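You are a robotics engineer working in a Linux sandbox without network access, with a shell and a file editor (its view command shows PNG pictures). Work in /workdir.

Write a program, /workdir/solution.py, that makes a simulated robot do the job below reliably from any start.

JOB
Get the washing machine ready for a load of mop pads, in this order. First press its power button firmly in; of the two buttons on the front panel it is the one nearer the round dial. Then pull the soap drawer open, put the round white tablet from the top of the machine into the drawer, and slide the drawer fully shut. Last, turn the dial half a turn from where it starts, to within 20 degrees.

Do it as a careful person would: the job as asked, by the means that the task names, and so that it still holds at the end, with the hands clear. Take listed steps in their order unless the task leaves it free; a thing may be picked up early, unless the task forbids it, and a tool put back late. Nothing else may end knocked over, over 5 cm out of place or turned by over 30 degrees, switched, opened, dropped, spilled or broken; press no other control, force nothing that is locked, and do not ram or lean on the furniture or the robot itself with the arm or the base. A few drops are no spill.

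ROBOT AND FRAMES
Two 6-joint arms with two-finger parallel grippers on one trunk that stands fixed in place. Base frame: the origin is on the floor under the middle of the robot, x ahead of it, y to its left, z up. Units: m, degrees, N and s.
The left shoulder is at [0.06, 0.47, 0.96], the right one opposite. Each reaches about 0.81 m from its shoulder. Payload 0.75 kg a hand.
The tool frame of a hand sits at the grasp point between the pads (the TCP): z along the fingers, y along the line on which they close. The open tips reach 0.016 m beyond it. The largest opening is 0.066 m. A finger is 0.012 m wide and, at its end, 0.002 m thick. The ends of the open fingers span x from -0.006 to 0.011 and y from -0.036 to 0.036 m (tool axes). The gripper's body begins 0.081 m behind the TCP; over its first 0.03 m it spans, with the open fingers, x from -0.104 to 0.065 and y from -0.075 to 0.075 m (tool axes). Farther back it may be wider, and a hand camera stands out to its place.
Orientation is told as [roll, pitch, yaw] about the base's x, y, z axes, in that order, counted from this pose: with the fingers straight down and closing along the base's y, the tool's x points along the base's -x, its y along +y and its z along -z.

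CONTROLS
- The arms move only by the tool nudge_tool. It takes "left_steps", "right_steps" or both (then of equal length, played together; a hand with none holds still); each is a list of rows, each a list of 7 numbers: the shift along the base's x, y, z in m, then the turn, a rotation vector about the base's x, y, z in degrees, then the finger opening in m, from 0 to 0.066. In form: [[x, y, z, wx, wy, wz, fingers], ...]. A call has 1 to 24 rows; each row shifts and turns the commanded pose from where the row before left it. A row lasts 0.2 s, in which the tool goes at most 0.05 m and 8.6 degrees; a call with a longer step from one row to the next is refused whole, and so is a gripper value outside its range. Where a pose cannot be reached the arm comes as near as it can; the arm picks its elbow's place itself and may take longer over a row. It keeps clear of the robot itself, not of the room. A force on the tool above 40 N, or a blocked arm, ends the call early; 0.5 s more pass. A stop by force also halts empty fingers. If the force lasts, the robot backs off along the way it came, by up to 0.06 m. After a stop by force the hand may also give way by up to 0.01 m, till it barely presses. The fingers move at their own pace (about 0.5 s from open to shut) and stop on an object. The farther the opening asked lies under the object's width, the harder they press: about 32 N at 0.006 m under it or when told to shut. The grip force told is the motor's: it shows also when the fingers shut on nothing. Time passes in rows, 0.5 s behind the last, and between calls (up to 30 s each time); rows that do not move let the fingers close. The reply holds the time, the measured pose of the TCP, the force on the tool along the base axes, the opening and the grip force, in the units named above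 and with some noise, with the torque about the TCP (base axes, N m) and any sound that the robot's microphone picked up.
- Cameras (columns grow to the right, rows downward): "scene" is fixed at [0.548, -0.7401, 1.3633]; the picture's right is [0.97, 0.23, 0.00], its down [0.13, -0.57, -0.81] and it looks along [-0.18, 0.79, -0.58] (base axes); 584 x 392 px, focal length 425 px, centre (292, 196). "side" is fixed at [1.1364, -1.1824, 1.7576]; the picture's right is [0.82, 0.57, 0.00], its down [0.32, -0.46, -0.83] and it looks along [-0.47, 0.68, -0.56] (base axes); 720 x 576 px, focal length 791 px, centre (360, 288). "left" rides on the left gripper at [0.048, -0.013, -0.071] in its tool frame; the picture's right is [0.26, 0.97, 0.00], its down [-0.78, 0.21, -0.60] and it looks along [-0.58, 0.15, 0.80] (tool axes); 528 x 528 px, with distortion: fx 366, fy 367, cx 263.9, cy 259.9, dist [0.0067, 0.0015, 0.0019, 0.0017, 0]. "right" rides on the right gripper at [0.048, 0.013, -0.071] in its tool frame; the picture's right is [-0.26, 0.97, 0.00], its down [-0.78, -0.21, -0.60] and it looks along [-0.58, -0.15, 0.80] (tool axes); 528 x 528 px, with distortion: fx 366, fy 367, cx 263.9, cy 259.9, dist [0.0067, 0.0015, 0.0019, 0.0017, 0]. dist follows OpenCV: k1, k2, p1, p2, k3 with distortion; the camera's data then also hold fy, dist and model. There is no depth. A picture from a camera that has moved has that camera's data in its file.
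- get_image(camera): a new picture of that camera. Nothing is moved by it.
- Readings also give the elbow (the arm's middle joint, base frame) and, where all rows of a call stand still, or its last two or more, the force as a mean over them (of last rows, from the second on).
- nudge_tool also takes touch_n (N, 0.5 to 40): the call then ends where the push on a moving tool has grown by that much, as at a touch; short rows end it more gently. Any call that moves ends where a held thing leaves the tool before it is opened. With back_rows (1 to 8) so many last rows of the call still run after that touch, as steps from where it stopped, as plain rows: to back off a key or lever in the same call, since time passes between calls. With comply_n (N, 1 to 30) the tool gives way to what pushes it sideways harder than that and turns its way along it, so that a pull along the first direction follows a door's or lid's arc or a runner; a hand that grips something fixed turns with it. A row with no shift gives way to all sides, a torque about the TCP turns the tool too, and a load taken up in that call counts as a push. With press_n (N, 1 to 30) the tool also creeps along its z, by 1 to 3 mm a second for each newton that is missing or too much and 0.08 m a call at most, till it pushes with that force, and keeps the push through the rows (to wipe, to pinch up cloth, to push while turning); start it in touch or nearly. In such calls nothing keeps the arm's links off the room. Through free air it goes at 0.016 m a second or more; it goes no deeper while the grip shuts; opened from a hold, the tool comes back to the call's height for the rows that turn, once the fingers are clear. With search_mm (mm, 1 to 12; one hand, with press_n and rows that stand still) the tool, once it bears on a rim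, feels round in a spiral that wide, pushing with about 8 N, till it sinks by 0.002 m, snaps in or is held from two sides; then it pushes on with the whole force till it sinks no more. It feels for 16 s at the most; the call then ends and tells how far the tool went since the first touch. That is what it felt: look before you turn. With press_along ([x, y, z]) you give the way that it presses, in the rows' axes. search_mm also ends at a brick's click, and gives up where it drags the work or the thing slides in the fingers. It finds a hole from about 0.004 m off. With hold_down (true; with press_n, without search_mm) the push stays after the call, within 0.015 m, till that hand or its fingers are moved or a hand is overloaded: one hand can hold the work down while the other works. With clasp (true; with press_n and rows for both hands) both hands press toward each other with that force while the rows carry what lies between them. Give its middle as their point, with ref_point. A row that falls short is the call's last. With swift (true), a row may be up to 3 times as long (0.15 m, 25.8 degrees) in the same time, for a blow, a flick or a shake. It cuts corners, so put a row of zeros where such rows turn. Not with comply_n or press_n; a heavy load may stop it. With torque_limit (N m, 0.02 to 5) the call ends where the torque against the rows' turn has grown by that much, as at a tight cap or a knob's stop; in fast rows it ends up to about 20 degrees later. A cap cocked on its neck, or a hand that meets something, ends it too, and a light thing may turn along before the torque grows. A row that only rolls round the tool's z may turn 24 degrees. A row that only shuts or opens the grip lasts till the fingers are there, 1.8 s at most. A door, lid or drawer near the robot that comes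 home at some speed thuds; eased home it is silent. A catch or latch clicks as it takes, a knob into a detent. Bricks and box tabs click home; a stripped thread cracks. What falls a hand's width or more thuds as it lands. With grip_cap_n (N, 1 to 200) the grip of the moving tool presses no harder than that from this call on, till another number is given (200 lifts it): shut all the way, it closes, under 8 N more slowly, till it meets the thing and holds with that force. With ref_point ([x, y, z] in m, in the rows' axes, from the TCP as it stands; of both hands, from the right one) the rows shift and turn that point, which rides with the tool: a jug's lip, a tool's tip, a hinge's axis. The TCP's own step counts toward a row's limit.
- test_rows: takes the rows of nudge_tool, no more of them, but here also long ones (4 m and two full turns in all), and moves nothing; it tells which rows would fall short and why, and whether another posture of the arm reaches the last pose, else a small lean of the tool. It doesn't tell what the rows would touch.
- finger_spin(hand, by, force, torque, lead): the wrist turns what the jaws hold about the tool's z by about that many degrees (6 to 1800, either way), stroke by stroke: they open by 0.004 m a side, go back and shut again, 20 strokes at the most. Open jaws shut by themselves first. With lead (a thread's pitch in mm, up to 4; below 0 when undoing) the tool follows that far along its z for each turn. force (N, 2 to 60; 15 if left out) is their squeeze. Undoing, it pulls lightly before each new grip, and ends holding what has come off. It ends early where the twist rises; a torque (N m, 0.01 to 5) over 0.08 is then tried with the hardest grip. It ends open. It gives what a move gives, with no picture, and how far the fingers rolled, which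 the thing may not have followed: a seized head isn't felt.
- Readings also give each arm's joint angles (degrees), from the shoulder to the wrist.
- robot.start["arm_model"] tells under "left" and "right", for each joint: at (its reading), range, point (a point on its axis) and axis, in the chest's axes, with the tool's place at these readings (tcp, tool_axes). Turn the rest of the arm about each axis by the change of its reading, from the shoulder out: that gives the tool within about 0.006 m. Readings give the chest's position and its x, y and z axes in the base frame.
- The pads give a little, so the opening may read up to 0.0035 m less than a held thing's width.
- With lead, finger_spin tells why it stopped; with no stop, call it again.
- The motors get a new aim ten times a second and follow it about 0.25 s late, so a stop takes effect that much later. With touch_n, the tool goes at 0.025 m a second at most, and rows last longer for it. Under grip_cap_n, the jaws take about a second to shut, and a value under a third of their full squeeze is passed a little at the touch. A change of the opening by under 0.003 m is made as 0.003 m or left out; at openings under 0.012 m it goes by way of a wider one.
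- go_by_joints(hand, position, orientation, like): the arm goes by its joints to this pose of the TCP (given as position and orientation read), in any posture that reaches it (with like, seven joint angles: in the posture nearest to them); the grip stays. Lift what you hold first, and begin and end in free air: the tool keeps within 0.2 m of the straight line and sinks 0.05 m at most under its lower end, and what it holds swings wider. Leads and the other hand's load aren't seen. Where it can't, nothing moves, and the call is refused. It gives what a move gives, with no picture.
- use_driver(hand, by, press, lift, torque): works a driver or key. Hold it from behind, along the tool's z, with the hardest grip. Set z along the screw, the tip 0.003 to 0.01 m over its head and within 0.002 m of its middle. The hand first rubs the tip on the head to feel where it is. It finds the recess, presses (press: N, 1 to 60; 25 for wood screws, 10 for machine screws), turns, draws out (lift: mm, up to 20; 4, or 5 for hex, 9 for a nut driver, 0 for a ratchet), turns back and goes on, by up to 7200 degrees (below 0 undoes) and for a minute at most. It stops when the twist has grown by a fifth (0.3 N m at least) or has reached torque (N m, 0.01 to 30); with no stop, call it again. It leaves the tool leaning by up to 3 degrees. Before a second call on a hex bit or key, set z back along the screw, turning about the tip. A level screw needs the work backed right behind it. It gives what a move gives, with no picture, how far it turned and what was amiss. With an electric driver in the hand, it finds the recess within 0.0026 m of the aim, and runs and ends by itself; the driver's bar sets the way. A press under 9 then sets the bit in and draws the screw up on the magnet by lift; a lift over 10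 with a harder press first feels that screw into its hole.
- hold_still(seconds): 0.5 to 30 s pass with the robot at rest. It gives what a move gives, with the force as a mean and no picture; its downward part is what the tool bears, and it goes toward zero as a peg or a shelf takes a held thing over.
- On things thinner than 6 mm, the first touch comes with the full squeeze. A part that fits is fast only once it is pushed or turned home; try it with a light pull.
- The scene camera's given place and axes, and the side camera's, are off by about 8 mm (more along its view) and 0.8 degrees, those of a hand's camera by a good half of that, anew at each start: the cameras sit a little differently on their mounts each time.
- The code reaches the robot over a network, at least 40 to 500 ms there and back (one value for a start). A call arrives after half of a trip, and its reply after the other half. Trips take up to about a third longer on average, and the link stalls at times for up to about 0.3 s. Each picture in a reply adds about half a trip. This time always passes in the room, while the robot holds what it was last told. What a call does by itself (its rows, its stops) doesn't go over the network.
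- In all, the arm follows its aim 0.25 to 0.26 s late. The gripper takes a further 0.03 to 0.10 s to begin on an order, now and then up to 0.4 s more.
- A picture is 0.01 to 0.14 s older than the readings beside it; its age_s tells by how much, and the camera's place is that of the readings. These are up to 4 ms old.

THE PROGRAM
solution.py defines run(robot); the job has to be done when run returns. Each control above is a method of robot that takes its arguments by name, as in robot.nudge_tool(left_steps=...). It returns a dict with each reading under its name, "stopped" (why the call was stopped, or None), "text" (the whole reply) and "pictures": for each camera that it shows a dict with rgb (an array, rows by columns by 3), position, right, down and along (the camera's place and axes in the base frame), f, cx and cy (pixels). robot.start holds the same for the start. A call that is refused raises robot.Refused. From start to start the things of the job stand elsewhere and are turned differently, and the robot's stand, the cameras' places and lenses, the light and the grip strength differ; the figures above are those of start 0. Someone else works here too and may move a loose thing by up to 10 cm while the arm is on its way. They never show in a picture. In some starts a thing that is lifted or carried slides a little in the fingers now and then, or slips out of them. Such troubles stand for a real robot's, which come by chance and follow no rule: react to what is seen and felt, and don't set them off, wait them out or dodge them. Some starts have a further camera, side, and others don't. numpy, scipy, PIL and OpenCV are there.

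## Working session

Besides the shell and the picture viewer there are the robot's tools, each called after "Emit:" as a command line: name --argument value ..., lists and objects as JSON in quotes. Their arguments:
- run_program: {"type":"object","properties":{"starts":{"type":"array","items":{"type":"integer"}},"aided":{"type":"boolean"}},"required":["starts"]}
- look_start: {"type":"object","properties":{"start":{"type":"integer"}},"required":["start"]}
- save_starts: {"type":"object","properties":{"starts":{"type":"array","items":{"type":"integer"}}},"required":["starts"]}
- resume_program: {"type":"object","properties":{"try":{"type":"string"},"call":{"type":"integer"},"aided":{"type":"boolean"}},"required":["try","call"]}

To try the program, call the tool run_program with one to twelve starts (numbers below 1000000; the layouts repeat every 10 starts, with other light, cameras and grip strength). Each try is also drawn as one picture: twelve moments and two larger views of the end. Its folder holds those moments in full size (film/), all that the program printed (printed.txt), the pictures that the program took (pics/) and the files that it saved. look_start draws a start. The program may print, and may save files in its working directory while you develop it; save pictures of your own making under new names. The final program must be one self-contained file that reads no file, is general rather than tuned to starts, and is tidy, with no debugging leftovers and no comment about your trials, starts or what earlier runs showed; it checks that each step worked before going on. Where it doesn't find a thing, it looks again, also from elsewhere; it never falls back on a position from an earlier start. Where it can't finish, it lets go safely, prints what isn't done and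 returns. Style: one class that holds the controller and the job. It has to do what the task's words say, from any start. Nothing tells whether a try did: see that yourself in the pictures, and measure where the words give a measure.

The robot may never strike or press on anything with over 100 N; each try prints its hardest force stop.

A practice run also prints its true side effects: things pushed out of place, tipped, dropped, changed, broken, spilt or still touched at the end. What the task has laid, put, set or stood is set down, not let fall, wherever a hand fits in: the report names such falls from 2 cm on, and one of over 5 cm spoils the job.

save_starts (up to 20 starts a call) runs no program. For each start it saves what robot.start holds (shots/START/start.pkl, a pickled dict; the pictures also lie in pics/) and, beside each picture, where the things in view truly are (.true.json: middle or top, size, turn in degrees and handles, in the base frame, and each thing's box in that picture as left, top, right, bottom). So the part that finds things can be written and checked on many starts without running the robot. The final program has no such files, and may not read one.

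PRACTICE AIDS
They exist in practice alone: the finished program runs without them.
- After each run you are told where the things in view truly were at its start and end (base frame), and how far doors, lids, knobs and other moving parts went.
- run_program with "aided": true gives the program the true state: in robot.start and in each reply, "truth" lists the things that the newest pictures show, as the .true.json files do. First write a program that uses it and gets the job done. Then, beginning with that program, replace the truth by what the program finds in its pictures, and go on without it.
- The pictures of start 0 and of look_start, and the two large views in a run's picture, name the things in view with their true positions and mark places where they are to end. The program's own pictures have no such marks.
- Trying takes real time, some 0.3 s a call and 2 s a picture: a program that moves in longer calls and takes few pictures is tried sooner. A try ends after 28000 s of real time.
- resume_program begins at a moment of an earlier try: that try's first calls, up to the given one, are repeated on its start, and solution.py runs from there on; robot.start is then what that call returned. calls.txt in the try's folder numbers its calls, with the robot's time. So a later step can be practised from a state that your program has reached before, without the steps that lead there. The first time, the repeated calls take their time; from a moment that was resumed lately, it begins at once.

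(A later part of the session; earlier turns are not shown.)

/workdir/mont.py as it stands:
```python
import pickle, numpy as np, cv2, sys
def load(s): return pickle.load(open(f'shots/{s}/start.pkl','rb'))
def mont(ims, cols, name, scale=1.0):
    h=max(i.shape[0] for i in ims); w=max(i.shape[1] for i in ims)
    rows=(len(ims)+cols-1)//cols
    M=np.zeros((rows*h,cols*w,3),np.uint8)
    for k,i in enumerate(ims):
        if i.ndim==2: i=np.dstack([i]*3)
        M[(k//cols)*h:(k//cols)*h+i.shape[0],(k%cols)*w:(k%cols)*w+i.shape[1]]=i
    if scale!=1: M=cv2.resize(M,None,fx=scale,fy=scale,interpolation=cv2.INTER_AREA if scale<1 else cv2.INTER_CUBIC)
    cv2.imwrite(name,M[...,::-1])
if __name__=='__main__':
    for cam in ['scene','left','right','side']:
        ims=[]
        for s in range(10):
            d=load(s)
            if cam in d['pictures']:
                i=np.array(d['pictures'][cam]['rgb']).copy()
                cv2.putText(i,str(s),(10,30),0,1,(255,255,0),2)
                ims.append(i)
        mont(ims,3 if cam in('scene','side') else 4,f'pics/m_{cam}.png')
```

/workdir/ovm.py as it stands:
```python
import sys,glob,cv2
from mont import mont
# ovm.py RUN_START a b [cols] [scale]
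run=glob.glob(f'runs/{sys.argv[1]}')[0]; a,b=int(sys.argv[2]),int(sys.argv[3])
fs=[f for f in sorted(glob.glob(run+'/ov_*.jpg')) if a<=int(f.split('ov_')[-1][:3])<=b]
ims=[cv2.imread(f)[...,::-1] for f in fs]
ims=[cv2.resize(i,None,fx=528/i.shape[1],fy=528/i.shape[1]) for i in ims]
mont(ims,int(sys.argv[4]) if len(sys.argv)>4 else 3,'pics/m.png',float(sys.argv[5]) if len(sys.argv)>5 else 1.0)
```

```bash
cd /workdir && for s in 3 5; do grep -B7 -A4 STOPPED runs/011_start$s/log.txt | cut -c1-175; echo; done; echo SLIP; grep -B4 -A32 STOPPED runs/011_start1/log.txt | cut -c1-200
```

```text
     truth 23 tablet [-215.  100.  751.] 0 [-0.0, -0.0, -0.0]
  register(view23) -> True share 0.88 len 2038 ch [-0.1  0.1 -0.1] [-0.1 -0.1 -0. ] err [-0.2  0.5 -0.4  3.5  1.   0.6] [-3. -6.  3.]
  pointer_angle(view23) -> -0.8234 (np.int64(51), np.float64(50.98059740145818))
  glide(right, [[  0.  -28.5 776. ] y-0 p-0 r30]) -> True at [[ -0.9 -28.9 774.5] y-0 p0 r30] F[ -2.6 -11.   10. ] w0.0657   #112
  glide(right, [[  0.  -20.5 776. ] y-0 p-0 r30]) -> True at [[  1.1 -19.7 775.4] y0 p0 r30] F[ -1.7 -11.    9.9] w0.0657   #113
  grip(right, 0) -> 0.0513 at [[ -1.2 -19.2 776.1] y0 p-0 r30] F[ -6.  -17.6  13.7] w0.0513   #114
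  glide(right, [[  1.2 -19.2 775.9] y-0 p0 r-150]) -> True at [[ -2.5 -18.5 773.9] y0 p0 r-150] F[ -3.6 -17.8  -4.3] w0.0510  click, click #116
  STOPPED stopped in row 1 (right hand): the force on the tool passed its limit at 40 N (the readings are from after the stop); the commanded pose is now the measured one
  grip(right, 0.0660) -> 0.0648 at [[ -4.1 -18.2 775. ] y1 p-0 r-150] F[ -3.7 -13.    4.2] w0.0648 stopped in row 1 (right hand): the force on the tool passed its limit at 40 
  glide(right, [[ -3.7 -58.2 774.9] y1 p-0 r-150]) -> True at [[ -3.2 -60.3 768.5] y0 p1 r-150] F[  2.3  10.5 -14.9] w0.0654   #118
     truth 24 tablet [-215.  100.  751.] 0 [-0.0, -0.0, 179.3]
  register(view24) -> True share 0.88 len 2103 ch [0.3 0.4 0.1] [1.7 1.7 1.2] err [-0.2  0.4 -0.7  3.4  1.   1.2] [-2. -6.  3.]

    glide(right, [[152.5 -19.1 767.4] y-10 p20 r0]) -> True at [[153.4 -18.2 767.5] y-10 p20 r-0] F[ -8.8 -17.9   9.7] w0.0000   #15
    glide(right, [[152.5 -18.1 767.4] y-10 p20 r0]) -> True at [[153.3 -17.6 768. ] y-10 p20 r0] F[-3.8 -8.5 -4.8] w0.0000   #16
    glide(right, [[152.5 -17.1 767.4] y-10 p20 r0]) -> True at [[154.1 -17.  768.7] y-10 p20 r-0] F[-0.3 -3.8 -5.8] w0.0000   #17
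    glide(right, [[152.5 -16.1 767.4] y-10 p20 r0]) -> True at [[154.2 -15.7 768.5] y-10 p20 r-0] F[ -9.1 -19.8   9.4] w0.0000  click #18
    glide(right, [[152.5 -15.1 767.4] y-10 p20 r0]) -> True at [[153.8 -15.9 767.2] y-10 p20 r0] F[ -7.2 -17.9   9.5] w0.0000   #19
    glide(right, [[152.5 -14.1 767.4] y-10 p20 r0]) -> True at [[154.2 -15.  766.8] y-10 p20 r0] F[ -8.9 -22.9  11.4] w0.0000   #20
    glide(right, [[152.5 -13.1 767.4] y-10 p20 r0]) -> True at [[154.1 -14.9 766.7] y-10 p20 r0] F[-10.4 -28.4  12.6] w0.0000   #21
    STOPPED stopped in row 2 (right hand): the force on the tool passed its limit at 40 N (the readings are from after the stop); the commanded pose is now the measured one
    glide(right, [[152.5 -12.1 767.4] y-10 p20 r0]) -> False at [[158.1 -16.2 765.3] y-10 p20 r0] F[ 2.4  1.8 -2.3] w0.0000 stopped in row 2 (right hand): the force on the too
  = True 
  glide(right, [[152.5 -39.1 767.4] y-10 p20 r0], [[144.3 -65.4 784.5] y-10 p20 r0]) -> True at [[139.2 -66.5 781.1] y-10 p20 r0] F[  7.4  15.7 -12.1] w0.0000   #23
  grip(right, 0.0660) -> 0.0655 at [[139.1 -67.  781.5] y-9 p20 r-0] F[ 6.1 10.6 -9. ] w0.0655   #24
--
    glide(right, [[-120.  -20.  804.] y-0 p15 r0]) -> True at [[-119.6  -21.   804.1] y0 p15 r-0] F[ -0.9 -18.2   7.3] w0.0000   #94
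    glide(right, [[-120.  -18.  804.] y-0 p15 r0]) -> True at [[-118.5  -18.4  803.6] y-0 p15 r-0] F[ -0.3 -16.8   8.2] w0.0000   #95
    glide(right, [[-120.  -17.  804.] y-0 p15 r0]) -> True at [[-118.8  -17.9  803.7] y-0 p15 r0] F[ -1.  -15.1   8. ] w0.0000   #96
    glide(right, [[-120.  -16.  804.] y-0 p15 r0]) -> True at [[-118.9  -17.1  804.1] y-0 p15 r0] F[  0.8 -16.1   8.4] w0.0000  click #97
    glide(right, [[-120.  -15.  804.] y-0 p15 r0]) -> True at [[-118.9  -16.4  804. ] y-0 p15 r0] F[ -0.8 -27.2  10.3] w0.0000   #98
    glide(right, [[-120.  -14.  804.] y-0 p15 r0]) -> True at [[-118.9  -16.3  803.6] y-0 p15 r0] F[  1.2 -37.7  13.8] w0.0000   #99
  = True 
  STOPPED stopped in row 1 (right hand): the force on the tool passed its limit at 40 N (the readings are from after the stop); the commanded pose is now the measured one
  glide(right, [[-118.9  -66.3  803.6] y-0 p15 r0]) -> False at [[-119.9  -16.3  803.5] y-0 p15 r-0] F[ -0.6 -10.    3. ] w0.0011 stopped in row 1 (right hand): the force on t
  check_drawer((right)) t=146
    look_at((right), [-0.19 -0.01  0.8 ], the drawer) t=146
      go_to(plan(right b1 ease1.00 worth0.78 [[-190.   -91.6  932.4] y-0 p75 r0] q[53. 35. 64. -3. 65.  6.])) t=146

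SLIP
    glide(right, [[130.   47.5 905.1] y-30 p49 r0]) -> True at [[129.8  48.8 903. ] y-30 p49 r-0] F[-1.8 -5.1 -9.2] w0.0388   #70
  = right 
  set_down(plan(right b1 ease1.00 worth0.68 [[-228.4  -94.   808.9] y-90 p82 r0] q[ 59.  46.  67.  -9.  69. 107.])) t=98
    carry(plan(right b1 ease1.00 worth0.68 [[-228.4  -94.   808.9] y-90 p82 r0] q[ 59.  46.  67.  -9.  69. 107.])) t=98
      STOPPED stopped in row 11 (right hand): the held thing left the tool; the commanded pose is now the measured one
      glide(right, [[-228.4  -94.   888.9] y-90 p82 r0]) -> False at [[-17.3  41.5 902.6] y-30 p52 r0] F[ 1.1 15.4  2.4] w0.0000 stopped in row 11 (right hand): the held thing left the tool; the comma
  tablet_is_in_drawer(right) t=102
    look_at((right), (90,100)) t=102
      go_to(plan(right b1 ease1.00 worth0.74 [[-227.  -149.2  930. ] y-0 p90 r0] q[58. 25. 79. -0. 75. 13.])) t=102
        grip(right, 0.0660) -> 0.0657 at [[-17.7  41.3 902.2] y-30 p52 r1] F[ -0.8 -12.7  -1.8] w0.0657   #72
        go_by_joints(right, [ 46.86   32.091  72.817 -10.645  62.191  20.572]) -> True at [[-111.2  -60.4  916.2] y-31 p73 r-16] F[-1.1 21.5 -1.1] w0.0657   #73
        go_by_joints(right, [57.61  25.478 79.412 -0.423 75.399 12.633]) -> True at [[-226.7 -147.   931.3] y-4 p90 r-4] F[-5.2 20.1 -0.7] w0.0657   #74
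         truth 16 tablet [ 22.  45. 860.] 0 [-0.0, 0.1882, -0.0]
      register(view16) -> True share 0.95 len 2249 ch [ 0.1  0.4 -0.1] [-1.4  0.5  0.3] err [-0.5  0.2 -0.7  0.8 -0.1  0.4] [-8.  8.  0.]
    = view16 
    spot_tablet((view16), 0.7410, [-0.262 -0.158], [-0.192 -0.018]) -> None [('right', 0.34, array([-249.2, -144.6,  751.3]))]
    look_at((right), (75,110)) t=106
      go_to(plan(right b1 ease0.95 worth0.49 [[-220.8  -84.4  939.5] y120 p70 r-180] q[ 49.  48.  41.  17. 100.  66.])) t=106
        go_by_joints(right, [ 48.77   47.634  40.951  17.471 100.355  65.747]) -> True at [[-220.1  -84.4  938.2] y121 p70 r-179] F[  1.9 -31.3  -5.8] w0.0657   #76
         truth 17 tablet [ 22.  45. 860.] 0 [-0.0, 0.1882, -0.0]
      register(view17) -> True share 0.85 len 2629 ch [0.1 0.2 0.1] [-0.6  1.8  1.3] err [-0.6  0.  -0.4  0.9 -0.2  0.2] [-7. 10.  1.]
    = view17 
    spot_tablet((view17), 0.7410, [-0.262 -0.158], [-0.192 -0.018]) -> None []
  = False 
  pick_tablet() t=108
    find_tablet() t=108
         truth 18 tablet [ 22.  45. 860.] 0 [-0.0, 0.1882, -0.0]
         truth 19 tablet [ 22.  45. 860.] 0 [-0.0, 0.1882, -0.0]
         truth 20 tablet [ 22.  45. 860.] 0 [-0.0, 0.1882, -0.0]
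         truth 21 tablet [ 22.  45. 860.] 0 [-0.0, 0.1882, -0.0]
      survey_lid((view18,view19,view20,view21)) t=108
        register(view18) -> True share 0.86 len 1275 ch [-0.7 -0.3 -0.3] [ 0.9  3.9 -0. ]
        register(view19) -> True share 0.86 len 2657 ch [-0.1  0.   0. ] [ 0.   0.7 -0. ] err [-0.6  0.  -0.3  1.  -0.2  0.2] [-7. 11.  1.]
        register(view20) -> True share 0.99 len 372 ch [ 0.  -0.  -0.1] [0.1 0.2 0.5] err [ 0.5  0.2 -0.3 -5.   2.7  3.4] [-0. -2.  2.]
        register(view21) -> True share 0.94 len 3978 ch [ 0.2  0.5 -0.6] [-6.7 -3.2  8.2]
        spot_tablet((view18,view19,view20,view21), 0.8500, (-0.3000,0), (0.3000,0.5520)) -> [0.021 0.045 0.861] [('side', 1.16, array([ 19.4,  49.3, 858.9])), ('scene', 1.16, array([ 21. ,  45.1, 861.
    plan_tablet() -> plan(right b1 ease0.98 worth0.70 [[ 20.3  42.5 872.8] y-15 p62 r0] q[33. 53. 46. -3. 54.  4.]) 
```

```bash
cd /workdir && sed -n '/hand_over/,/tablet_is_in/p' runs/011_start8/log.txt | cut -c1-200; grep -E "pointer_angle|plan_stroke" runs/011_start8/log.txt | cut -c1-170;  python3 ovm.py 011_start8 15 20 3 0.9
```

```text
  hand_over(right) t=103
    grip(left, 0.0660) -> 0.0659 at [[-519.2 -301.2 1120.4] y3 p83 r7] F[0.1 5.8 1.8] w0.0659   #69
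    glide(right, [[166.7  21.3 916.8] y-1 p55 r-0]) -> True at [[166.4  21.5 916.5] y-0 p55 r-0] F[-0.6  1.8 -8.8] w0.0383   #70
    go_by_joints(right, [ 25.85   38.752  51.504 -16.3    57.142  34.063]) -> True at [[185.4  -9.5 991.2] y3 p55 r6] F[-14.1  25.8   3.5] w0.0383   #71
    go_by_joints(right, [ 42.204   6.578 112.127 106.144  21.56   19.357]) -> True at [[  13.9 -260.2 1036.9] y65 p20 r135] F[-9.8 12.6 -4. ] w0.0383   #73
    go_by_joints(left, [ 31.635  18.569 103.108 102.5    59.03  108.797]) -> True at [[-105.7 -259.1 1046.6] y-91 p6 r132] F[0.6 0.9 5.7] w0.0659   #75
       truth 16 tablet [   6. -251. 1033.] 95 [-0.0, 0.1867, -0.0]
    measure_tablet 16 [  -1.988 -257.313 1036.531] from [   2.737 -258.952 1036.094] 1.27
    glide(left, [[ -60.9 -258.5 1040.6] y-91 p6 r132]) -> True at [[ -61.5 -259.3 1038.7] y-91 p6 r132] F[-9.3 -9.7  0.9] w0.0659   #77
    glide(left, [[ -60.9 -258.5 1040.6] y-91 p6 r132]) -> True at [[ -59.7 -258.9 1040.2] y-91 p6 r132] F[ -8.3 -12.1   1.8] w0.0659   #78
       truth 17 tablet [   6. -252. 1033.] 95 [-0.0, 0.1867, -0.0]
    measure_tablet 17 [   0.043 -257.719 1036.692] from [  -1.988 -257.313 1036.531] 1.16
    glide(left, [[ -34.  -259.3 1038.2] y-91 p6 r132]) -> True at [[ -33.  -258.9 1036.9] y-91 p6 r132] F[ -9.9 -10.2   1.5] w0.0659   #80
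    glide(left, [[  -9.2 -259.8 1035.6] y-91 p6 r132]) -> True at [[  -9.3 -259.2 1035.1] y-91 p6 r132] F[-11.6 -11.    1.3] w0.0659   #81
    grip(left, 0) -> 0.0383 at [[  -7.8 -260.1 1035.9] y-91 p6 r132] F[ -8.8 -11.5   0.3] w0.0383   #82
    grip(right, 0.0660) -> 0.0659 at [[  15.3 -260.9 1037. ] y65 p21 r135] F[ 0.1  0.6 -1.9] w0.0659   #83
    glide(right, [[  66.1 -284.8 1058.1] y65 p21 r135]) -> True at [[  65.8 -284.1 1056.3] y65 p21 r135] F[-10.6  10.1  -3.1] w0.0659   #84
  = left 
  set_down(plan(left b1 ease0.70 worth0.60 [[-228.1  -93.   800.7] y-90 p82 r0] q[ 27.  56.  49.   8.  69. -61.])) t=126
    carry(plan(left b1 ease0.70 worth0.60 [[-228.1  -93.   800.7] y-90 p82 r0] q[ 27.  56.  49.   8.  69. -61.])) t=126
      glide(right, [[  77.8 -284.1 1056.3] y65 p21 r135]) -> True at [[  78.  -284.6 1055.3] y65 p21 r135] F[-10.8   9.9  -2.2] w0.0659   #85
      go_by_joints(right, [  0. -15.  95.   0.  90.   0.]) -> True at [[ 421.4 -295.1 1122.2] y6 p80 r5] F[-1.1  3.8 -7. ] w0.0659   #87
      go_by_joints(left, [42.546 37.295 62.309 37.282 66.348 13.99 ]) -> True at [[ -47.2 -257.2  944.3] y-111 p53 r-89] F[9.8 9.5 2. ] w0.0383   #89
      go_by_joints(left, [ 27.239  51.776  42.198   7.574  79.801 -59.074]) -> True at [[-228.9  -94.5  858.5] y-105 p83 r-15] F[15.  28.1 -0.7] w0.0383   #90
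       truth 18 tablet [-227.  -87.  844.] 174 [-0.0, 0.1867, -0.0]
    register(view18) -> True share 0.87 len 1483 ch [ 0.4  0.2 -0.3] [-1.9  3.2 -0.9] err [-0.2  0.1  0.5 -0.7  1.9 -4.9] [0. 1. 3.]
    glide(left, [[-228.1  -93.   835.7] y-90 p82 r0]) -> True at [[-227.5  -93.5  834.4] y-89 p82 r1] F[14.8 27.5  0.4] w0.0383   #92
       truth 19 tablet [-222.  -88.  822.] 173 [-0.0, 0.1867, -0.0]
    register(view19) -> True share 0.84 len 1488 ch [0. 0. 0.] [-0.   0.5 -0.1] err [-0.2  0.1  0.4 -0.7  1.9 -4.9] [1. 1. 3.]
    glide(left, [[-228.1  -93.   800.7] y-90 p82 r0]) -> True at [[-229.2  -92.8  800.1] y-91 p82 r-1] F[1.8 2.2 4.5] w0.0383   #94
    glide(left, [[-223.2  -93.   766. ] y-90 p82 r0]) -> True at [[-223.   -93.3  765.9] y-90 p82 r1] F[-11.2 -21.1   3.7] w0.0383   #95
    grip(left, 0.0490) -> 0.0494 at [[-222.   -91.4  765.5] y-87 p82 r3] F[-2.1 -1.1  3. ] w0.0494   #96
    glide(left, [[-228.1  -93.   800.7] y-90 p82 r0], [[-228.1  -93.   835.7] y-90 p82 r0], [[-228.1  -93.   880.7] y-90 p82 r0]) -> True at [[-228.9  -93.   881.9] y-89 p82 r1] F[ 0.8  0.8 -6.8] w0.0
  tablet_is_in_drawer(left) t=149
  plan_stroke(180) -> plan(right b-1 ease0.61 worth-0.14 [[  3.1 -19.2 781.4] y17 p26 r34] q[ 42.  66.  55.  85. -23. -39.]) 
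  pointer_angle(view25) -> 0.1587 (np.int64(63), np.float64(62.96917606723438))
  pointer_angle(view26) -> 30.5250 (np.int64(80), np.float64(79.93575150903821))
  plan_stroke(149.6338) -> plan(right b-1 ease0.48 worth-0.29 [[  3.6 -18.5 782.2] y21 p31 r36] q[ 40.  66.  53. 104. -18. -58.]) 
  pointer_angle(view29) -> 68.0834 (np.int64(84), np.float64(83.92593775691587))
  plan_stroke(112.0753) -> plan(right b-1 ease0.54 worth-0.14 [[  3.1 -19.2 781.4] y17 p26 r34] q[ 42.  67.  54.  86. -23. -39.]) 
  pointer_angle(view32) -> 87.5962 (np.int64(99), np.float64(98.8800546037811))
  plan_stroke(92.5626) -> plan(right b-1 ease0.46 worth-0.17 [[  3.1 -19.2 781.4] y17 p26 r34] q[ 42.  67.  54.  86. -23. -39.]) 
  pointer_angle(view35) -> 119.0122 (np.int64(83), np.float64(82.925244504874))
  plan_stroke(61.1465) -> plan(right b-1 ease0.48 worth-0.11 [[  3.1 -19.2 781.4] y17 p26 r34] q[ 42.  67.  54.  85. -23. -39.]) 
  pointer_angle(view38) -> 152.4198 (np.int64(81), np.float64(80.93243685083631))
  plan_stroke(27.7389) -> plan(right b-1 ease0.55 worth-0.01 [[  3.1 -19.2 781.4] y17 p26 r34] q[ 42.  67.  53.  86. -23. -39.]) 
  pointer_angle(view41) -> 179.3929 (np.int64(84), np.float64(83.92356027875763))
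```

View /workdir/pics/m.png

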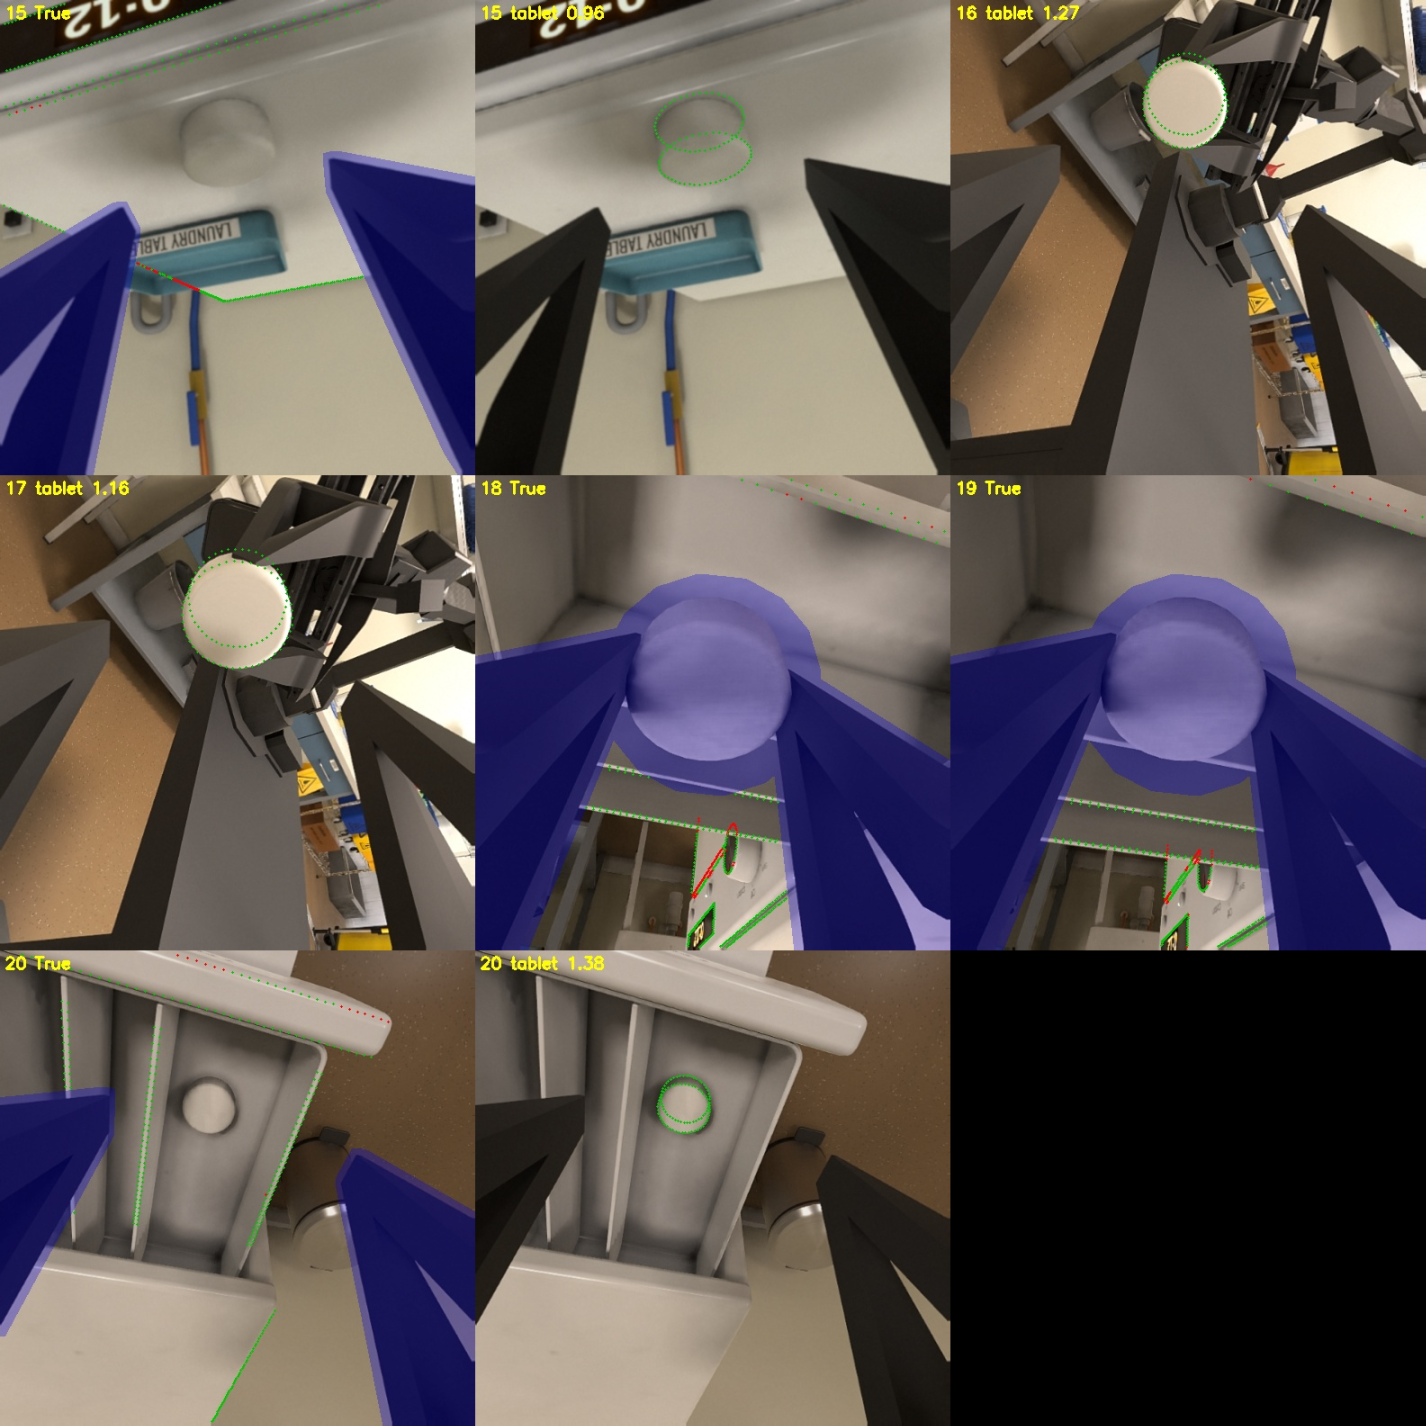

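```bash
cd /workdir; ls; cat build.sh; wc -l src/*; cat src/a_head.py
```

```text
a.txt
b.txt
ba2.py
body.py
build.sh
cam.py
core.py
crops.py
det.py
ds
ds.py
ed.py
fake.py
fing.py
fr.py
fr2.py
kin.py
lib.py
mba.py
mont.py
mp.pkl
ov.py
ovm.py
pics
rm.py
rp.py
runs
shots
sn.py
solution.py
src
start0
t1.py
t2.py
t_find.py
t_plan.py
tips0.py
tr.py
trk.py
zoom.py
cd /workdir; cat src/a_head.py src/b_kin.py src/c_see.py src/d_find.py src/e_job.py src/z_end.py > core.py
if [ "$1" = final ]; then cp core.py solution.py; else cat core.py src/debug.py > solution.py; fi
  122 src/a_head.py
  342 src/b_kin.py
  295 src/c_see.py
  236 src/d_find.py
  146 src/debug.py
  404 src/e_job.py
   34 src/tour.py
    3 src/z_end.py
 1582 total
"""Ready a washing machine: power on, tablet into the soap drawer, dial half a turn.

The arms' readings are only roughly true, so each hand finds its own place by fitting the
machine's edges to its camera's pictures just before it touches anything.

Poses are 4x4 matrices. Unless said otherwise they are in the machine's frame: the origin is on
the floor under the dial, x runs to the right along the front panel, y into the machine, z up.
Lengths are in metres and angles in degrees.
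"""
from itertools import product
from math import acos, atan2, cos, hypot, radians, sin
from types import SimpleNamespace as Bag

import cv2
import numpy as np
from scipy.spatial.transform import Rotation

X, Y, Z = np.eye(3)
HANDS = ("right", "left")

# The arms and grippers.
JOINT_LOW = np.array([-175, -104, 2, -175, -105, -175])
JOINT_HIGH = np.array([175, 70, 178, 175, 126, 175])
LINK, ELBOW_OFFSET, HAND_LENGTH = 0.3, 0.0596, 0.1997
PARKED = np.array([0.0, -15, 95, 0, 90, 0])
FINGERS_DOWN = np.diag([-1.0, 1, -1])
OPEN = 0.066
TIP = np.array([0.003, 0, 0.016])
BODY_BALLS = np.array([(0, y, -0.087, 0.018) for y in np.linspace(-0.06, 0.06, 7)]
                      + [(0.05, y, -0.085, 0.018) for y in (-0.015, 0.015)]
                      + [(-0.08, 0, -0.113, 0.033), (-0.04, 0, -0.12, 0.025)]
                      + [(0, 0, z, 0.038) for z in (-0.125, -0.16, -0.2)])
FINGER_HULL = np.array([(8, 0, 16), (-2.2, 0, 16), (8, 2, 16), (16.5, 20, -26), (16.5, 4, -26), (-26, 6, -48),
                        (-26, 28, -48), (28, 6, -48), (28, 28, -48), (-20, 7, -65), (-20, 28, -65),
                        (15, 7, -65), (15, 28, -65)]) / 1000
# How far an arm may be from its readings (six joints, then a shift) and how that drifts in a long move.
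ARM_ERROR = np.array([0.7, 0.7, 0.8, 2.8, 2.6, 2.8, 0.005, 0.005, 0.004])
ARM_DRIFT = np.array([0.3, 0.3, 0.4, 0.7, 0.7, 0.7, 0.0015, 0.0015, 0.0015])

# The machine and the tablet.
HALF_WIDTH, DEPTH, LID = 0.3, 0.552, 0.85
LID_CORNERS = (-HALF_WIDTH, 0), (HALF_WIDTH, DEPTH)
BUTTON = np.array([0.155, -0.005, 0.76])
DIAL = np.array([0, -0.02, 0.776])
DIAL_WIDTH, DIAL_RANGE = 0.0515, 315
HANDLE_Z, HANDLE_HEIGHT = 0.754, 0.023
TUB_X, TUB_FLOOR = -0.227, 0.741
TABLET_RADIUS, TABLET_HEIGHT = 0.02, 0.02

DIRECTIONS = 16
SHAPE = Bag(front=0.005, front_face=-0.0009, front_back=0.0157, front_top=0.8247, handle_left=-0.243, handle_right=-0.129, handle_y=-0.0245, handle_low=0.7425,
            drawer_left=-0.293, drawer_right=-0.08, panel_top=0.8263, panel_low=0.7284, wall0=-0.2729, wall1=-0.1857, wall2=-0.1414, wall3=-0.099, dy=0.0, dl=0.1301, dr=0.2773, db=0.7816, dt=0.812,
            wall=0.003, rim=0.814, lid_low=0.8294, body_top=0.7257, panel_left=-0.0762, dial_y=-0.0195, dial_r=0.0208)


def spin(vector):
    """Rotation matrix of a rotation vector."""
    return cv2.Rodrigues(np.radians(np.asarray(vector, float)))[0]


def spin_of(matrix):
    """Rotation vector of a rotation matrix."""
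    return Rotation.from_matrix(matrix[:3, :3]).as_rotvec(degrees=True)


def pose(rotation=np.eye(3), place=(0, 0, 0)):
    result = np.eye(4)
    result[:3, :3], result[:3, 3] = rotation, place
    return result


def shifted(start, shift):
    return pose(place=shift) @ start


def backed(start, distance):
    """The pose drawn back along its own z."""
    return start @ pose(place=-distance * Z)


def offset(start, change):
    """The pose turned in place by change[:3] and shifted by change[3:]."""
    return pose(spin(change[:3]) @ start[:3, :3], start[:3, 3] + change[3:])


def difference(start, end):
    """The change for which offset(start, change) is end."""
    return np.r_[spin_of(end[:3, :3] @ start[:3, :3].T), end[:3, 3] - start[:3, 3]]


def line(start, end, step, turn):
    """Poses on the straight way from start (left out) to end."""
    change = difference(start, end)
    count = int(max(np.linalg.norm(change[:3]) / turn, np.linalg.norm(change[3:]) / step)) + 1
    return [offset(start, change * k / count) for k in range(1, count + 1)]


def carried(frame, points):
    return points @ frame[:3, :3].T + frame[:3, 3]


def attitude(yaw, pitch, roll):
    """Tool axes. With all zero the fingers point into the machine, the camera under them."""
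    return spin(yaw * Z) @ spin(-pitch * X) @ np.column_stack([-Z, -X, Y]) @ spin(roll * Z)


class WasherJob:
    """The robot's controller and the job."""

    def __init__(self, robot):
        self.robot = robot
        self.reading = robot.start
        self.random = np.random.default_rng(0)
        self.chest = np.array(robot.start["chest position"])
        self.machine = np.eye(4)
        self.drawer = 0.0
        self.tablet = None
        self.tray = None
        self.arms = {hand: Bag(aim=self.joints(hand), bias=np.zeros(6), opening=OPEN, holds=False,
                               error=np.zeros(9), doubt=np.diag(ARM_ERROR ** 2), mount=None)
                     for hand in HANDS}
```

```bash
cd /workdir; cat src/b_kin.py
```

```text
    # ---- Kinematics ----

    def joints(self, hand):
        return np.delete(np.array(self.reading[hand + "_joint angles"], float), 2)

    def width(self, hand):
        return self.reading[hand + "_gripper_width"]

    def shoulder(self, hand):
        return self.chest + [0.06, -0.47 if hand == "right" else 0.47, 0]

    def read_pose(self, hand):
        """The tool's pose in the base frame, as the motors tell it."""
        turn = Rotation.from_euler("xyz", self.reading[hand + "_orientation"], degrees=True)
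        return pose(turn.as_matrix() @ FINGERS_DOWN, self.reading[hand + "_position"])

    def links(self, hand, q):
        """Elbow, wrist and tool pose in the base frame."""
        side = 1 if hand == "right" else -1
        base = spin(side * q[0] * Z)
        upper, lower = base @ spin(q[1] * Y), base @ spin((q[1] + q[2]) * Y)
        elbow = self.shoulder(hand) + upper @ [ELBOW_OFFSET, 0, LINK]
        wrist = elbow + LINK * lower[:, 2]
        tool = lower @ spin(side * q[3] * Z) @ spin(q[4] * Y) @ spin(side * q[5] * Z)
        return elbow, wrist, pose(tool, wrist + HAND_LENGTH * tool[:, 2])

    def forward(self, hand, q):
        return self.links(hand, q)[2]

    def solve(self, hand, goal, bend):
        """Readings that put the tool at goal, the wrist bent to the given side; None if too far."""
        side, error = 1 if hand == "right" else -1, self.arms[hand].error
        tool = self.machine @ goal
        x, y, z = tool[:3, 3] - HAND_LENGTH * tool[:3, 2] - self.shoulder(hand) - error[6:]
        upper, kink = hypot(LINK, ELBOW_OFFSET), atan2(ELBOW_OFFSET, LINK)
        stretch = (x * x + y * y + z * z - upper ** 2 - LINK ** 2) / (2 * upper * LINK)
        if abs(stretch) >= 1:
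            return None
        fold = acos(stretch)
        lean = atan2(hypot(x, y), z) - atan2(LINK * sin(fold), upper + LINK * stretch) - kink
        heading, lean, fold = np.degrees([atan2(y, x), lean, fold + kink])
        rest = (spin(heading * Z) @ spin((lean + fold) * Y)).T @ tool[:3, :3]
        wrist = np.degrees([side * atan2(bend * rest[1, 2], bend * rest[0, 2]),
                            bend * acos(np.clip(rest[2, 2], -1, 1)),
                            side * atan2(bend * rest[2, 1], -bend * rest[2, 0])])
        return np.r_[side * heading, lean, fold, wrist] - error[:6]

    def true_pose(self, hand, read=None, error=None):
        """Where the tool is believed to be: its read pose with the arm's error put right."""
        q = self.joints(hand)
        read = self.read_pose(hand) if read is None else read
        error = self.arms[hand].error if error is None else error
        change = self.forward(hand, q + error[:6]) @ np.linalg.inv(self.forward(hand, q))
        return np.linalg.inv(self.machine) @ shifted(change @ read, error[6:])

    # ---- Planning ----

    def obstacles(self):
        """Boxes round the machine's parts and the things on it, as (middles, half sizes)."""
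        out = self.drawer
        boxes = [(-HALF_WIDTH, 0, 0, HALF_WIDTH, DEPTH, LID),
                 (-0.24, -0.07, 0.2, 0.24, 0, 0.677),                   # door
                 (-0.027, -0.024, 0.749, 0.027, 0, 0.803),              # dial
                 (-0.298, -out, 0.728, -0.079, 0.02 - out, 0.826),      # drawer's front
                 (-0.245, -0.026 - out, 0.743, -0.127, -out, 0.767),       # its handle
                 (-0.275, -out, 0.735, -0.097, 0.02, 0.815),             # its tub
                 (-2, DEPTH + 0.05, 0, 2, 2, 2.5)]                      # wall
        if self.tray is not None:
            boxes.append((*self.tray[0], LID, *self.tray[1], LID + 0.026))
        if self.tablet is not None:
            boxes.append((*(self.tablet[:2] - 0.02), LID, *(self.tablet[:2] + 0.02), LID + 0.02))
        boxes = np.array(boxes)
        return (boxes[:, :3] + boxes[:, 3:]) / 2, (boxes[:, 3:] - boxes[:, :3]) / 2

    def balls(self, hand, q, fingers=True):
        """Middles (base frame) and radii of balls that cover the forearm and the hand."""
        arm = self.arms[hand]
        elbow, wrist, tool = self.links(hand, q + arm.error[:6])
        balls = [BODY_BALLS]
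        if fingers:
            balls += [[(0.003, side * (arm.opening / 2 + y), z, radius)] for side in (-1, 1)
                      for y, z, radius in ((0, 0.01, 0.007), (0.008, -0.015, 0.012), (0.015, -0.05, 0.022))]
        if fingers and arm.holds:
            balls.append([(0.003, 0, 0.005, TABLET_RADIUS)])
        balls = np.vstack(balls)
        places = np.vstack([carried(tool, balls[:, :3]), np.linspace(wrist, elbow, 8)])
        return places + arm.error[6:], np.r_[balls[:, 3], np.full(8, 0.038)]

    def surroundings(self, hand, other_parked=False):
        """What an arm has to keep clear of."""
        other = self.other(hand)
        places, radii = self.balls(other, PARKED if other_parked else self.joints(other))
        posts = np.array([self.shoulder(hand), self.shoulder(other)]
                         + [self.chest + [-0.1, 0, z] for z in np.arange(-0.1, 0.8, 0.07)])
        return Bag(boxes=self.obstacles(), frame=np.linalg.inv(self.machine),
                   places=np.vstack([places, posts]), radii=np.r_[radii + 0.02, np.full(len(posts), 0.07)])

    def gaps(self, hand, q, world, fingers=True):
        """How far each of an arm's balls is from the nearest obstacle."""
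        places, radii = self.balls(hand, q, fingers)

        def to_boxes(points, middles, halves):
            outside = np.abs(points[:, None] - middles) - halves
            return (np.linalg.norm(np.maximum(outside, 0), axis=2) + np.minimum(outside.max(2), 0)).min(1)

        beam = to_boxes(places, self.chest + [[0, 0, -0.16]], np.array([[0.172, 0.61, 0.035]]))
        robot = (np.linalg.norm(places[:, None] - world.places, axis=2) - world.radii).min(1)
        things = to_boxes(carried(world.frame, places), *world.boxes)
        return np.minimum(np.minimum(beam, robot), things) - radii

    def clearance(self, hand, q, world, fingers=True):
        return self.gaps(hand, q, world, fingers).min()

    @staticmethod
    def other(hand):
        return "left" if hand == "right" else "right"

    def ease(self, hand, path, bend):
        """How well the joints suit a path of poses, from 0 (at a limit) to 1, and their angles."""
        angles = []
        for goal in path:
            angles.append(self.solve(hand, goal, bend))
            if angles[-1] is None:
                return -1, None
        q = np.array(angles)
        if np.abs(np.diff(q, axis=0)).max(initial=0) > 100:
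            return -1, None
        room = np.minimum(q - JOINT_LOW, JOINT_HIGH - q).min(0) / [20, 5, 10, 14, 12, 14]
        return min(1, room.min(), (q[:, 2].min() - 20) / 22, (np.abs(q[:, 4]).min() - 6) / 14), q

    def best_of(self, options, bends=(1, -1), fingers=False):
        """The best of the options (hand, path, cost) by reach, clearance and cost; None if none will do."""
        worlds = {hand: self.surroundings(hand, other_parked=True) for hand in HANDS}
        best = None
        for option, bend in product(sorted(options, key=lambda option: option.cost), bends):
            needed = max(0.15, best.worth + option.cost if best else 0)
            if needed >= 1:
                break
            ease, q = self.ease(option.hand, option.path, bend)
            if ease > needed:
                room = min(self.clearance(option.hand, at, worlds[option.hand], fingers) for at in q)
                ease = min(ease, room / (0.04 if fingers else 0.016))
            if ease > needed:
                best = Bag(**vars(option), bend=bend, q=q, ease=ease, worth=ease - option.cost)
        return best

    def choose(self, options, what, **limits):
        plan = self.best_of(options, **limits)
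        if plan is None:
            raise RuntimeError(f"no arm can reach {what}")
        return plan

    def route(self, hand, goal, direct=True):
        """Joint angles to pass through on a free way to goal, which is the last of them."""
        start, world = self.joints(hand), self.surroundings(hand)
        ends = [(end, self.clearance(hand, end, world)) for end in (start, goal)]

        def free(a, b):
            for q in np.linspace(a, b, int(np.abs((b - a) * [3, 3, 2, 1, 1, 0.6]).max() / 6) + 2):
                needed = min(room - 0.004 + 0.0006 * np.abs(q - end).max() for end, room in ends)
                if self.clearance(hand, q, world) < min(0.05, needed):
                    return False
            return True

        if direct and free(start, goal):
            return [goal]
        for spread in np.linspace(0.2, 1.5, 150):
            lift = np.array([0, -30, 0, 0, 0, 0]) + self.random.normal(size=(2, 6)) * [20, 12, 20, 25, 25, 20]
            shares = np.sort(self.random.random(2))[:, None]
            vias = np.clip(start + shares * (goal - start) + spread * lift, JOINT_LOW + 6, JOINT_HIGH - 6)
            vias[:, 2] = np.maximum(vias[:, 2], 35)
            for way in ([start, vias[0], goal], [start, *vias, goal]):
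                if all(free(a, b) for a, b in zip(way, way[1:])):
                    return way[1:]
        raise RuntimeError(f"no free way for the {hand} arm")

    # ---- Motion ----

    def take(self, reply):
        """Keep a reply's readings. The more an arm has moved, the less its error is known."""
        before = {hand: self.joints(hand) for hand in HANDS}
        self.reading = reply
        for hand, arm in self.arms.items():
            travel = min(np.abs(self.joints(hand) - before[hand]).max() / 90, 1)
            arm.doubt = arm.doubt + np.diag(travel * ARM_DRIFT ** 2)

    def go_by_joints(self, hand, goal):
        """Go straight to these joint angles, in short legs. False if stopped on the way."""
        arm, start = self.arms[hand], self.joints(hand)
        legs = np.linspace(start, goal, int(np.abs((goal - start) / [40, 40, 40, 70, 70, 90]).max()) + 2)
        arm.bias = np.zeros(6)
        for q in [q for q in legs[1:-1] if abs(q[4]) > 5] + [goal]:
            aim = np.clip(q - np.where(goal > start, *self.lag(hand, q)), JOINT_LOW, JOINT_HIGH)
            tool = self.forward(hand, aim)
            angles = Rotation.from_matrix(tool[:3, :3] @ FINGERS_DOWN).as_euler("xyz", degrees=True)
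            self.take(self.robot.go_by_joints(hand=hand, position=tool[:3, 3].tolist(),
                                              orientation=angles.tolist(), like=np.insert(aim, 2, 0).tolist()))
            if not self.arrived(hand, aim):
                return False
        return True

    def arrived(self, hand, aim):
        """Note the arm's aim after a move. False if the move was cut short, which resets the aim."""
        short = self.reading["stopped"] or "out of reach" in self.reading["text"]
        q = self.joints(hand)
        self.arms[hand].aim = q - np.mean(self.lag(hand, q), axis=0) if short else aim
        return not short

    def withdraw(self, hand):
        """Slide out of a tight place, step by step toward where there is more room."""
        world, bend, path = self.surroundings(hand), np.sign(self.joints(hand)[4]), [self.true_pose(hand)]
        steps = [0.012 * np.array(way) / np.linalg.norm(way) for way in product((-1, 0, 1), repeat=3) if any(way)]

        def crowding(tool):
            q = self.solve(hand, tool, bend)
            if q is None or (q < JOINT_LOW + 1).any() or (q > JOINT_HIGH - 1).any():
                return np.inf
            return np.exp(-self.gaps(hand, q, world) / 0.008).sum()

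        while len(path) < 20 and crowding(path[-1]) > 0.03:
            best = min((shifted(path[-1], step) for step in steps), key=crowding)
            if crowding(best) >= crowding(path[-1]):
                break
            path.append(best)
        if len(path) > 1:
            self.glide(hand, *path[1:])

    def travel(self, hand, goal):
        """Go through free air to these joint angles, by another way if the first does not work."""
        for attempt in range(4):
            self.withdraw(hand)
            try:
                if all(self.go_by_joints(hand, via) for via in self.route(hand, goal, attempt == 0)):
                    return
            except self.robot.Refused:
                continue
            if self.has_lost_tablet(hand):
                return
        raise RuntimeError(f"the {hand} arm cannot get through")

    def has_lost_tablet(self, hand):
        return self.arms[hand].holds and self.width(hand) < 0.015

    def park(self, hand):
        if np.abs(self.joints(hand) - PARKED).max() > 5:
            self.travel(hand, PARKED)

    def go_to(self, plan):
        """Take the plan's hand to the start of its path, with the other one out of the way."""
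        self.park(self.other(plan.hand))
        self.withdraw(plan.hand)
        if not self.arms[plan.hand].holds and self.width(plan.hand) < OPEN - 0.003:
            self.grip(plan.hand, OPEN)
        self.travel(plan.hand, plan.q[0])

    def close_in(self, plan):
        """Go to the path's first pose and then its second, looking at both."""
        self.go_to(plan)
        self.look(plan.hand)
        for _ in range(3):
            self.settle(plan.hand, plan.path[1])
            view = self.look(plan.hand)
            if np.linalg.norm(difference(self.true_pose(plan.hand), plan.path[1])[3:]) < 0.005:
                break
        return view

    def lag(self, hand, q):
        """How far each joint rests beyond its aim after a rising and after a falling move."""
        elbow = LINK * sin(radians(q[1])) + ELBOW_OFFSET * cos(radians(q[1]))
        wrist = elbow + LINK * sin(radians(q[1] + q[2]))
        rising = np.array([-0.16, 1.3 * elbow, 0, -0.14, -0.1, -0.08])
        falling = np.array([0.15, 0.8 + 1.9 * elbow + 2.9 * wrist, 0.78, 0, 0.34, 0.1])
        return rising + self.arms[hand].bias, falling + self.arms[hand].bias

    def send(self, hand, aims, **options):
        """Run rows through these aims (joint angles). False if the call was cut short."""
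        arm, rows = self.arms[hand], []
        last = self.forward(hand, arm.aim)
        for aim in aims:
            for tool in line(last, self.forward(hand, aim), 0.04, 8):
                change, last = difference(last, tool), tool
                rows.append([*change[3:].tolist(), *change[:3].tolist(), arm.opening])
        for first in range(0, len(rows), 24):
            self.take(self.robot.nudge_tool(**{hand + "_steps": rows[first:first + 24]}, **options))
            if not self.arrived(hand, aims[-1]):
                return False
        return True

    def glide(self, hand, *goals, step=0.015, free=True):
        """Move in straight lines through the goals, aiming past each joint's friction."""
        arm, q, here = self.arms[hand], self.joints(hand), self.true_pose(hand)
        bend, aim, aims = np.sign(q[4]), arm.aim, []
        driven = np.zeros(6, bool)
        for goal in goals:
            for tool in line(here, goal, step, 5):
                wanted = self.solve(hand, tool, bend)
                if wanted is None or np.abs(wanted - q).max() > 45:
                    return False
                rising, falling = self.lag(hand, wanted)
                moves = np.abs(wanted - q) > 0.1
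                lag = np.where(wanted > q, rising, falling)
                if not aims:
                    aims.append(np.where(moves, q - lag, aim))
                aim = np.where(moves, wanted - lag, np.clip(aim, q - falling, q - rising))
                q, driven = np.where(moves, wanted, q), driven | moves
                aims.append(aim)
            here = goal
        done = self.send(hand, aims)
        if done and free:
            arm.bias = np.clip(arm.bias + 0.5 * driven * (self.joints(hand) - q), -1.5, 1.5)
        return done

    def settle(self, hand, goal, within=0.002):
        """Glide to a pose and correct what is left over."""
        for _ in range(4):
            if not self.glide(hand, goal):
                return False
            if np.linalg.norm(difference(self.true_pose(hand), goal)[3:]) < within:
                break
        return True

    def grip(self, hand, opening):
        """Set the fingers; returns the width they come to."""
        self.arms[hand].opening = opening
        self.send(hand, [self.arms[hand].aim] * 2)
        return self.width(hand)

    def push_on(self, hand, direction):
        """The force with which the tool pushes in a direction, friction included."""
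        return -np.dot(self.reading[hand + "_contact_force"], self.machine[:3, :3] @ direction)

    def press(self, hand, touch, beyond):
        """Creep in along y from just short of the touch pose, till the push has grown firm."""
        self.settle(hand, shifted(touch, -0.011 * Y), 0.003)
        pushes = []
        for depth in np.r_[-0.008, -0.006, -0.004, np.arange(-0.002, beyond, 0.001)]:
            moved = self.glide(hand, shifted(touch, depth * Y), free=False)
            pushes.append(self.push_on(hand, Y))
            if not moved or pushes[-1] > min(np.median(pushes) + 11, 30):
                return True
        return False
```

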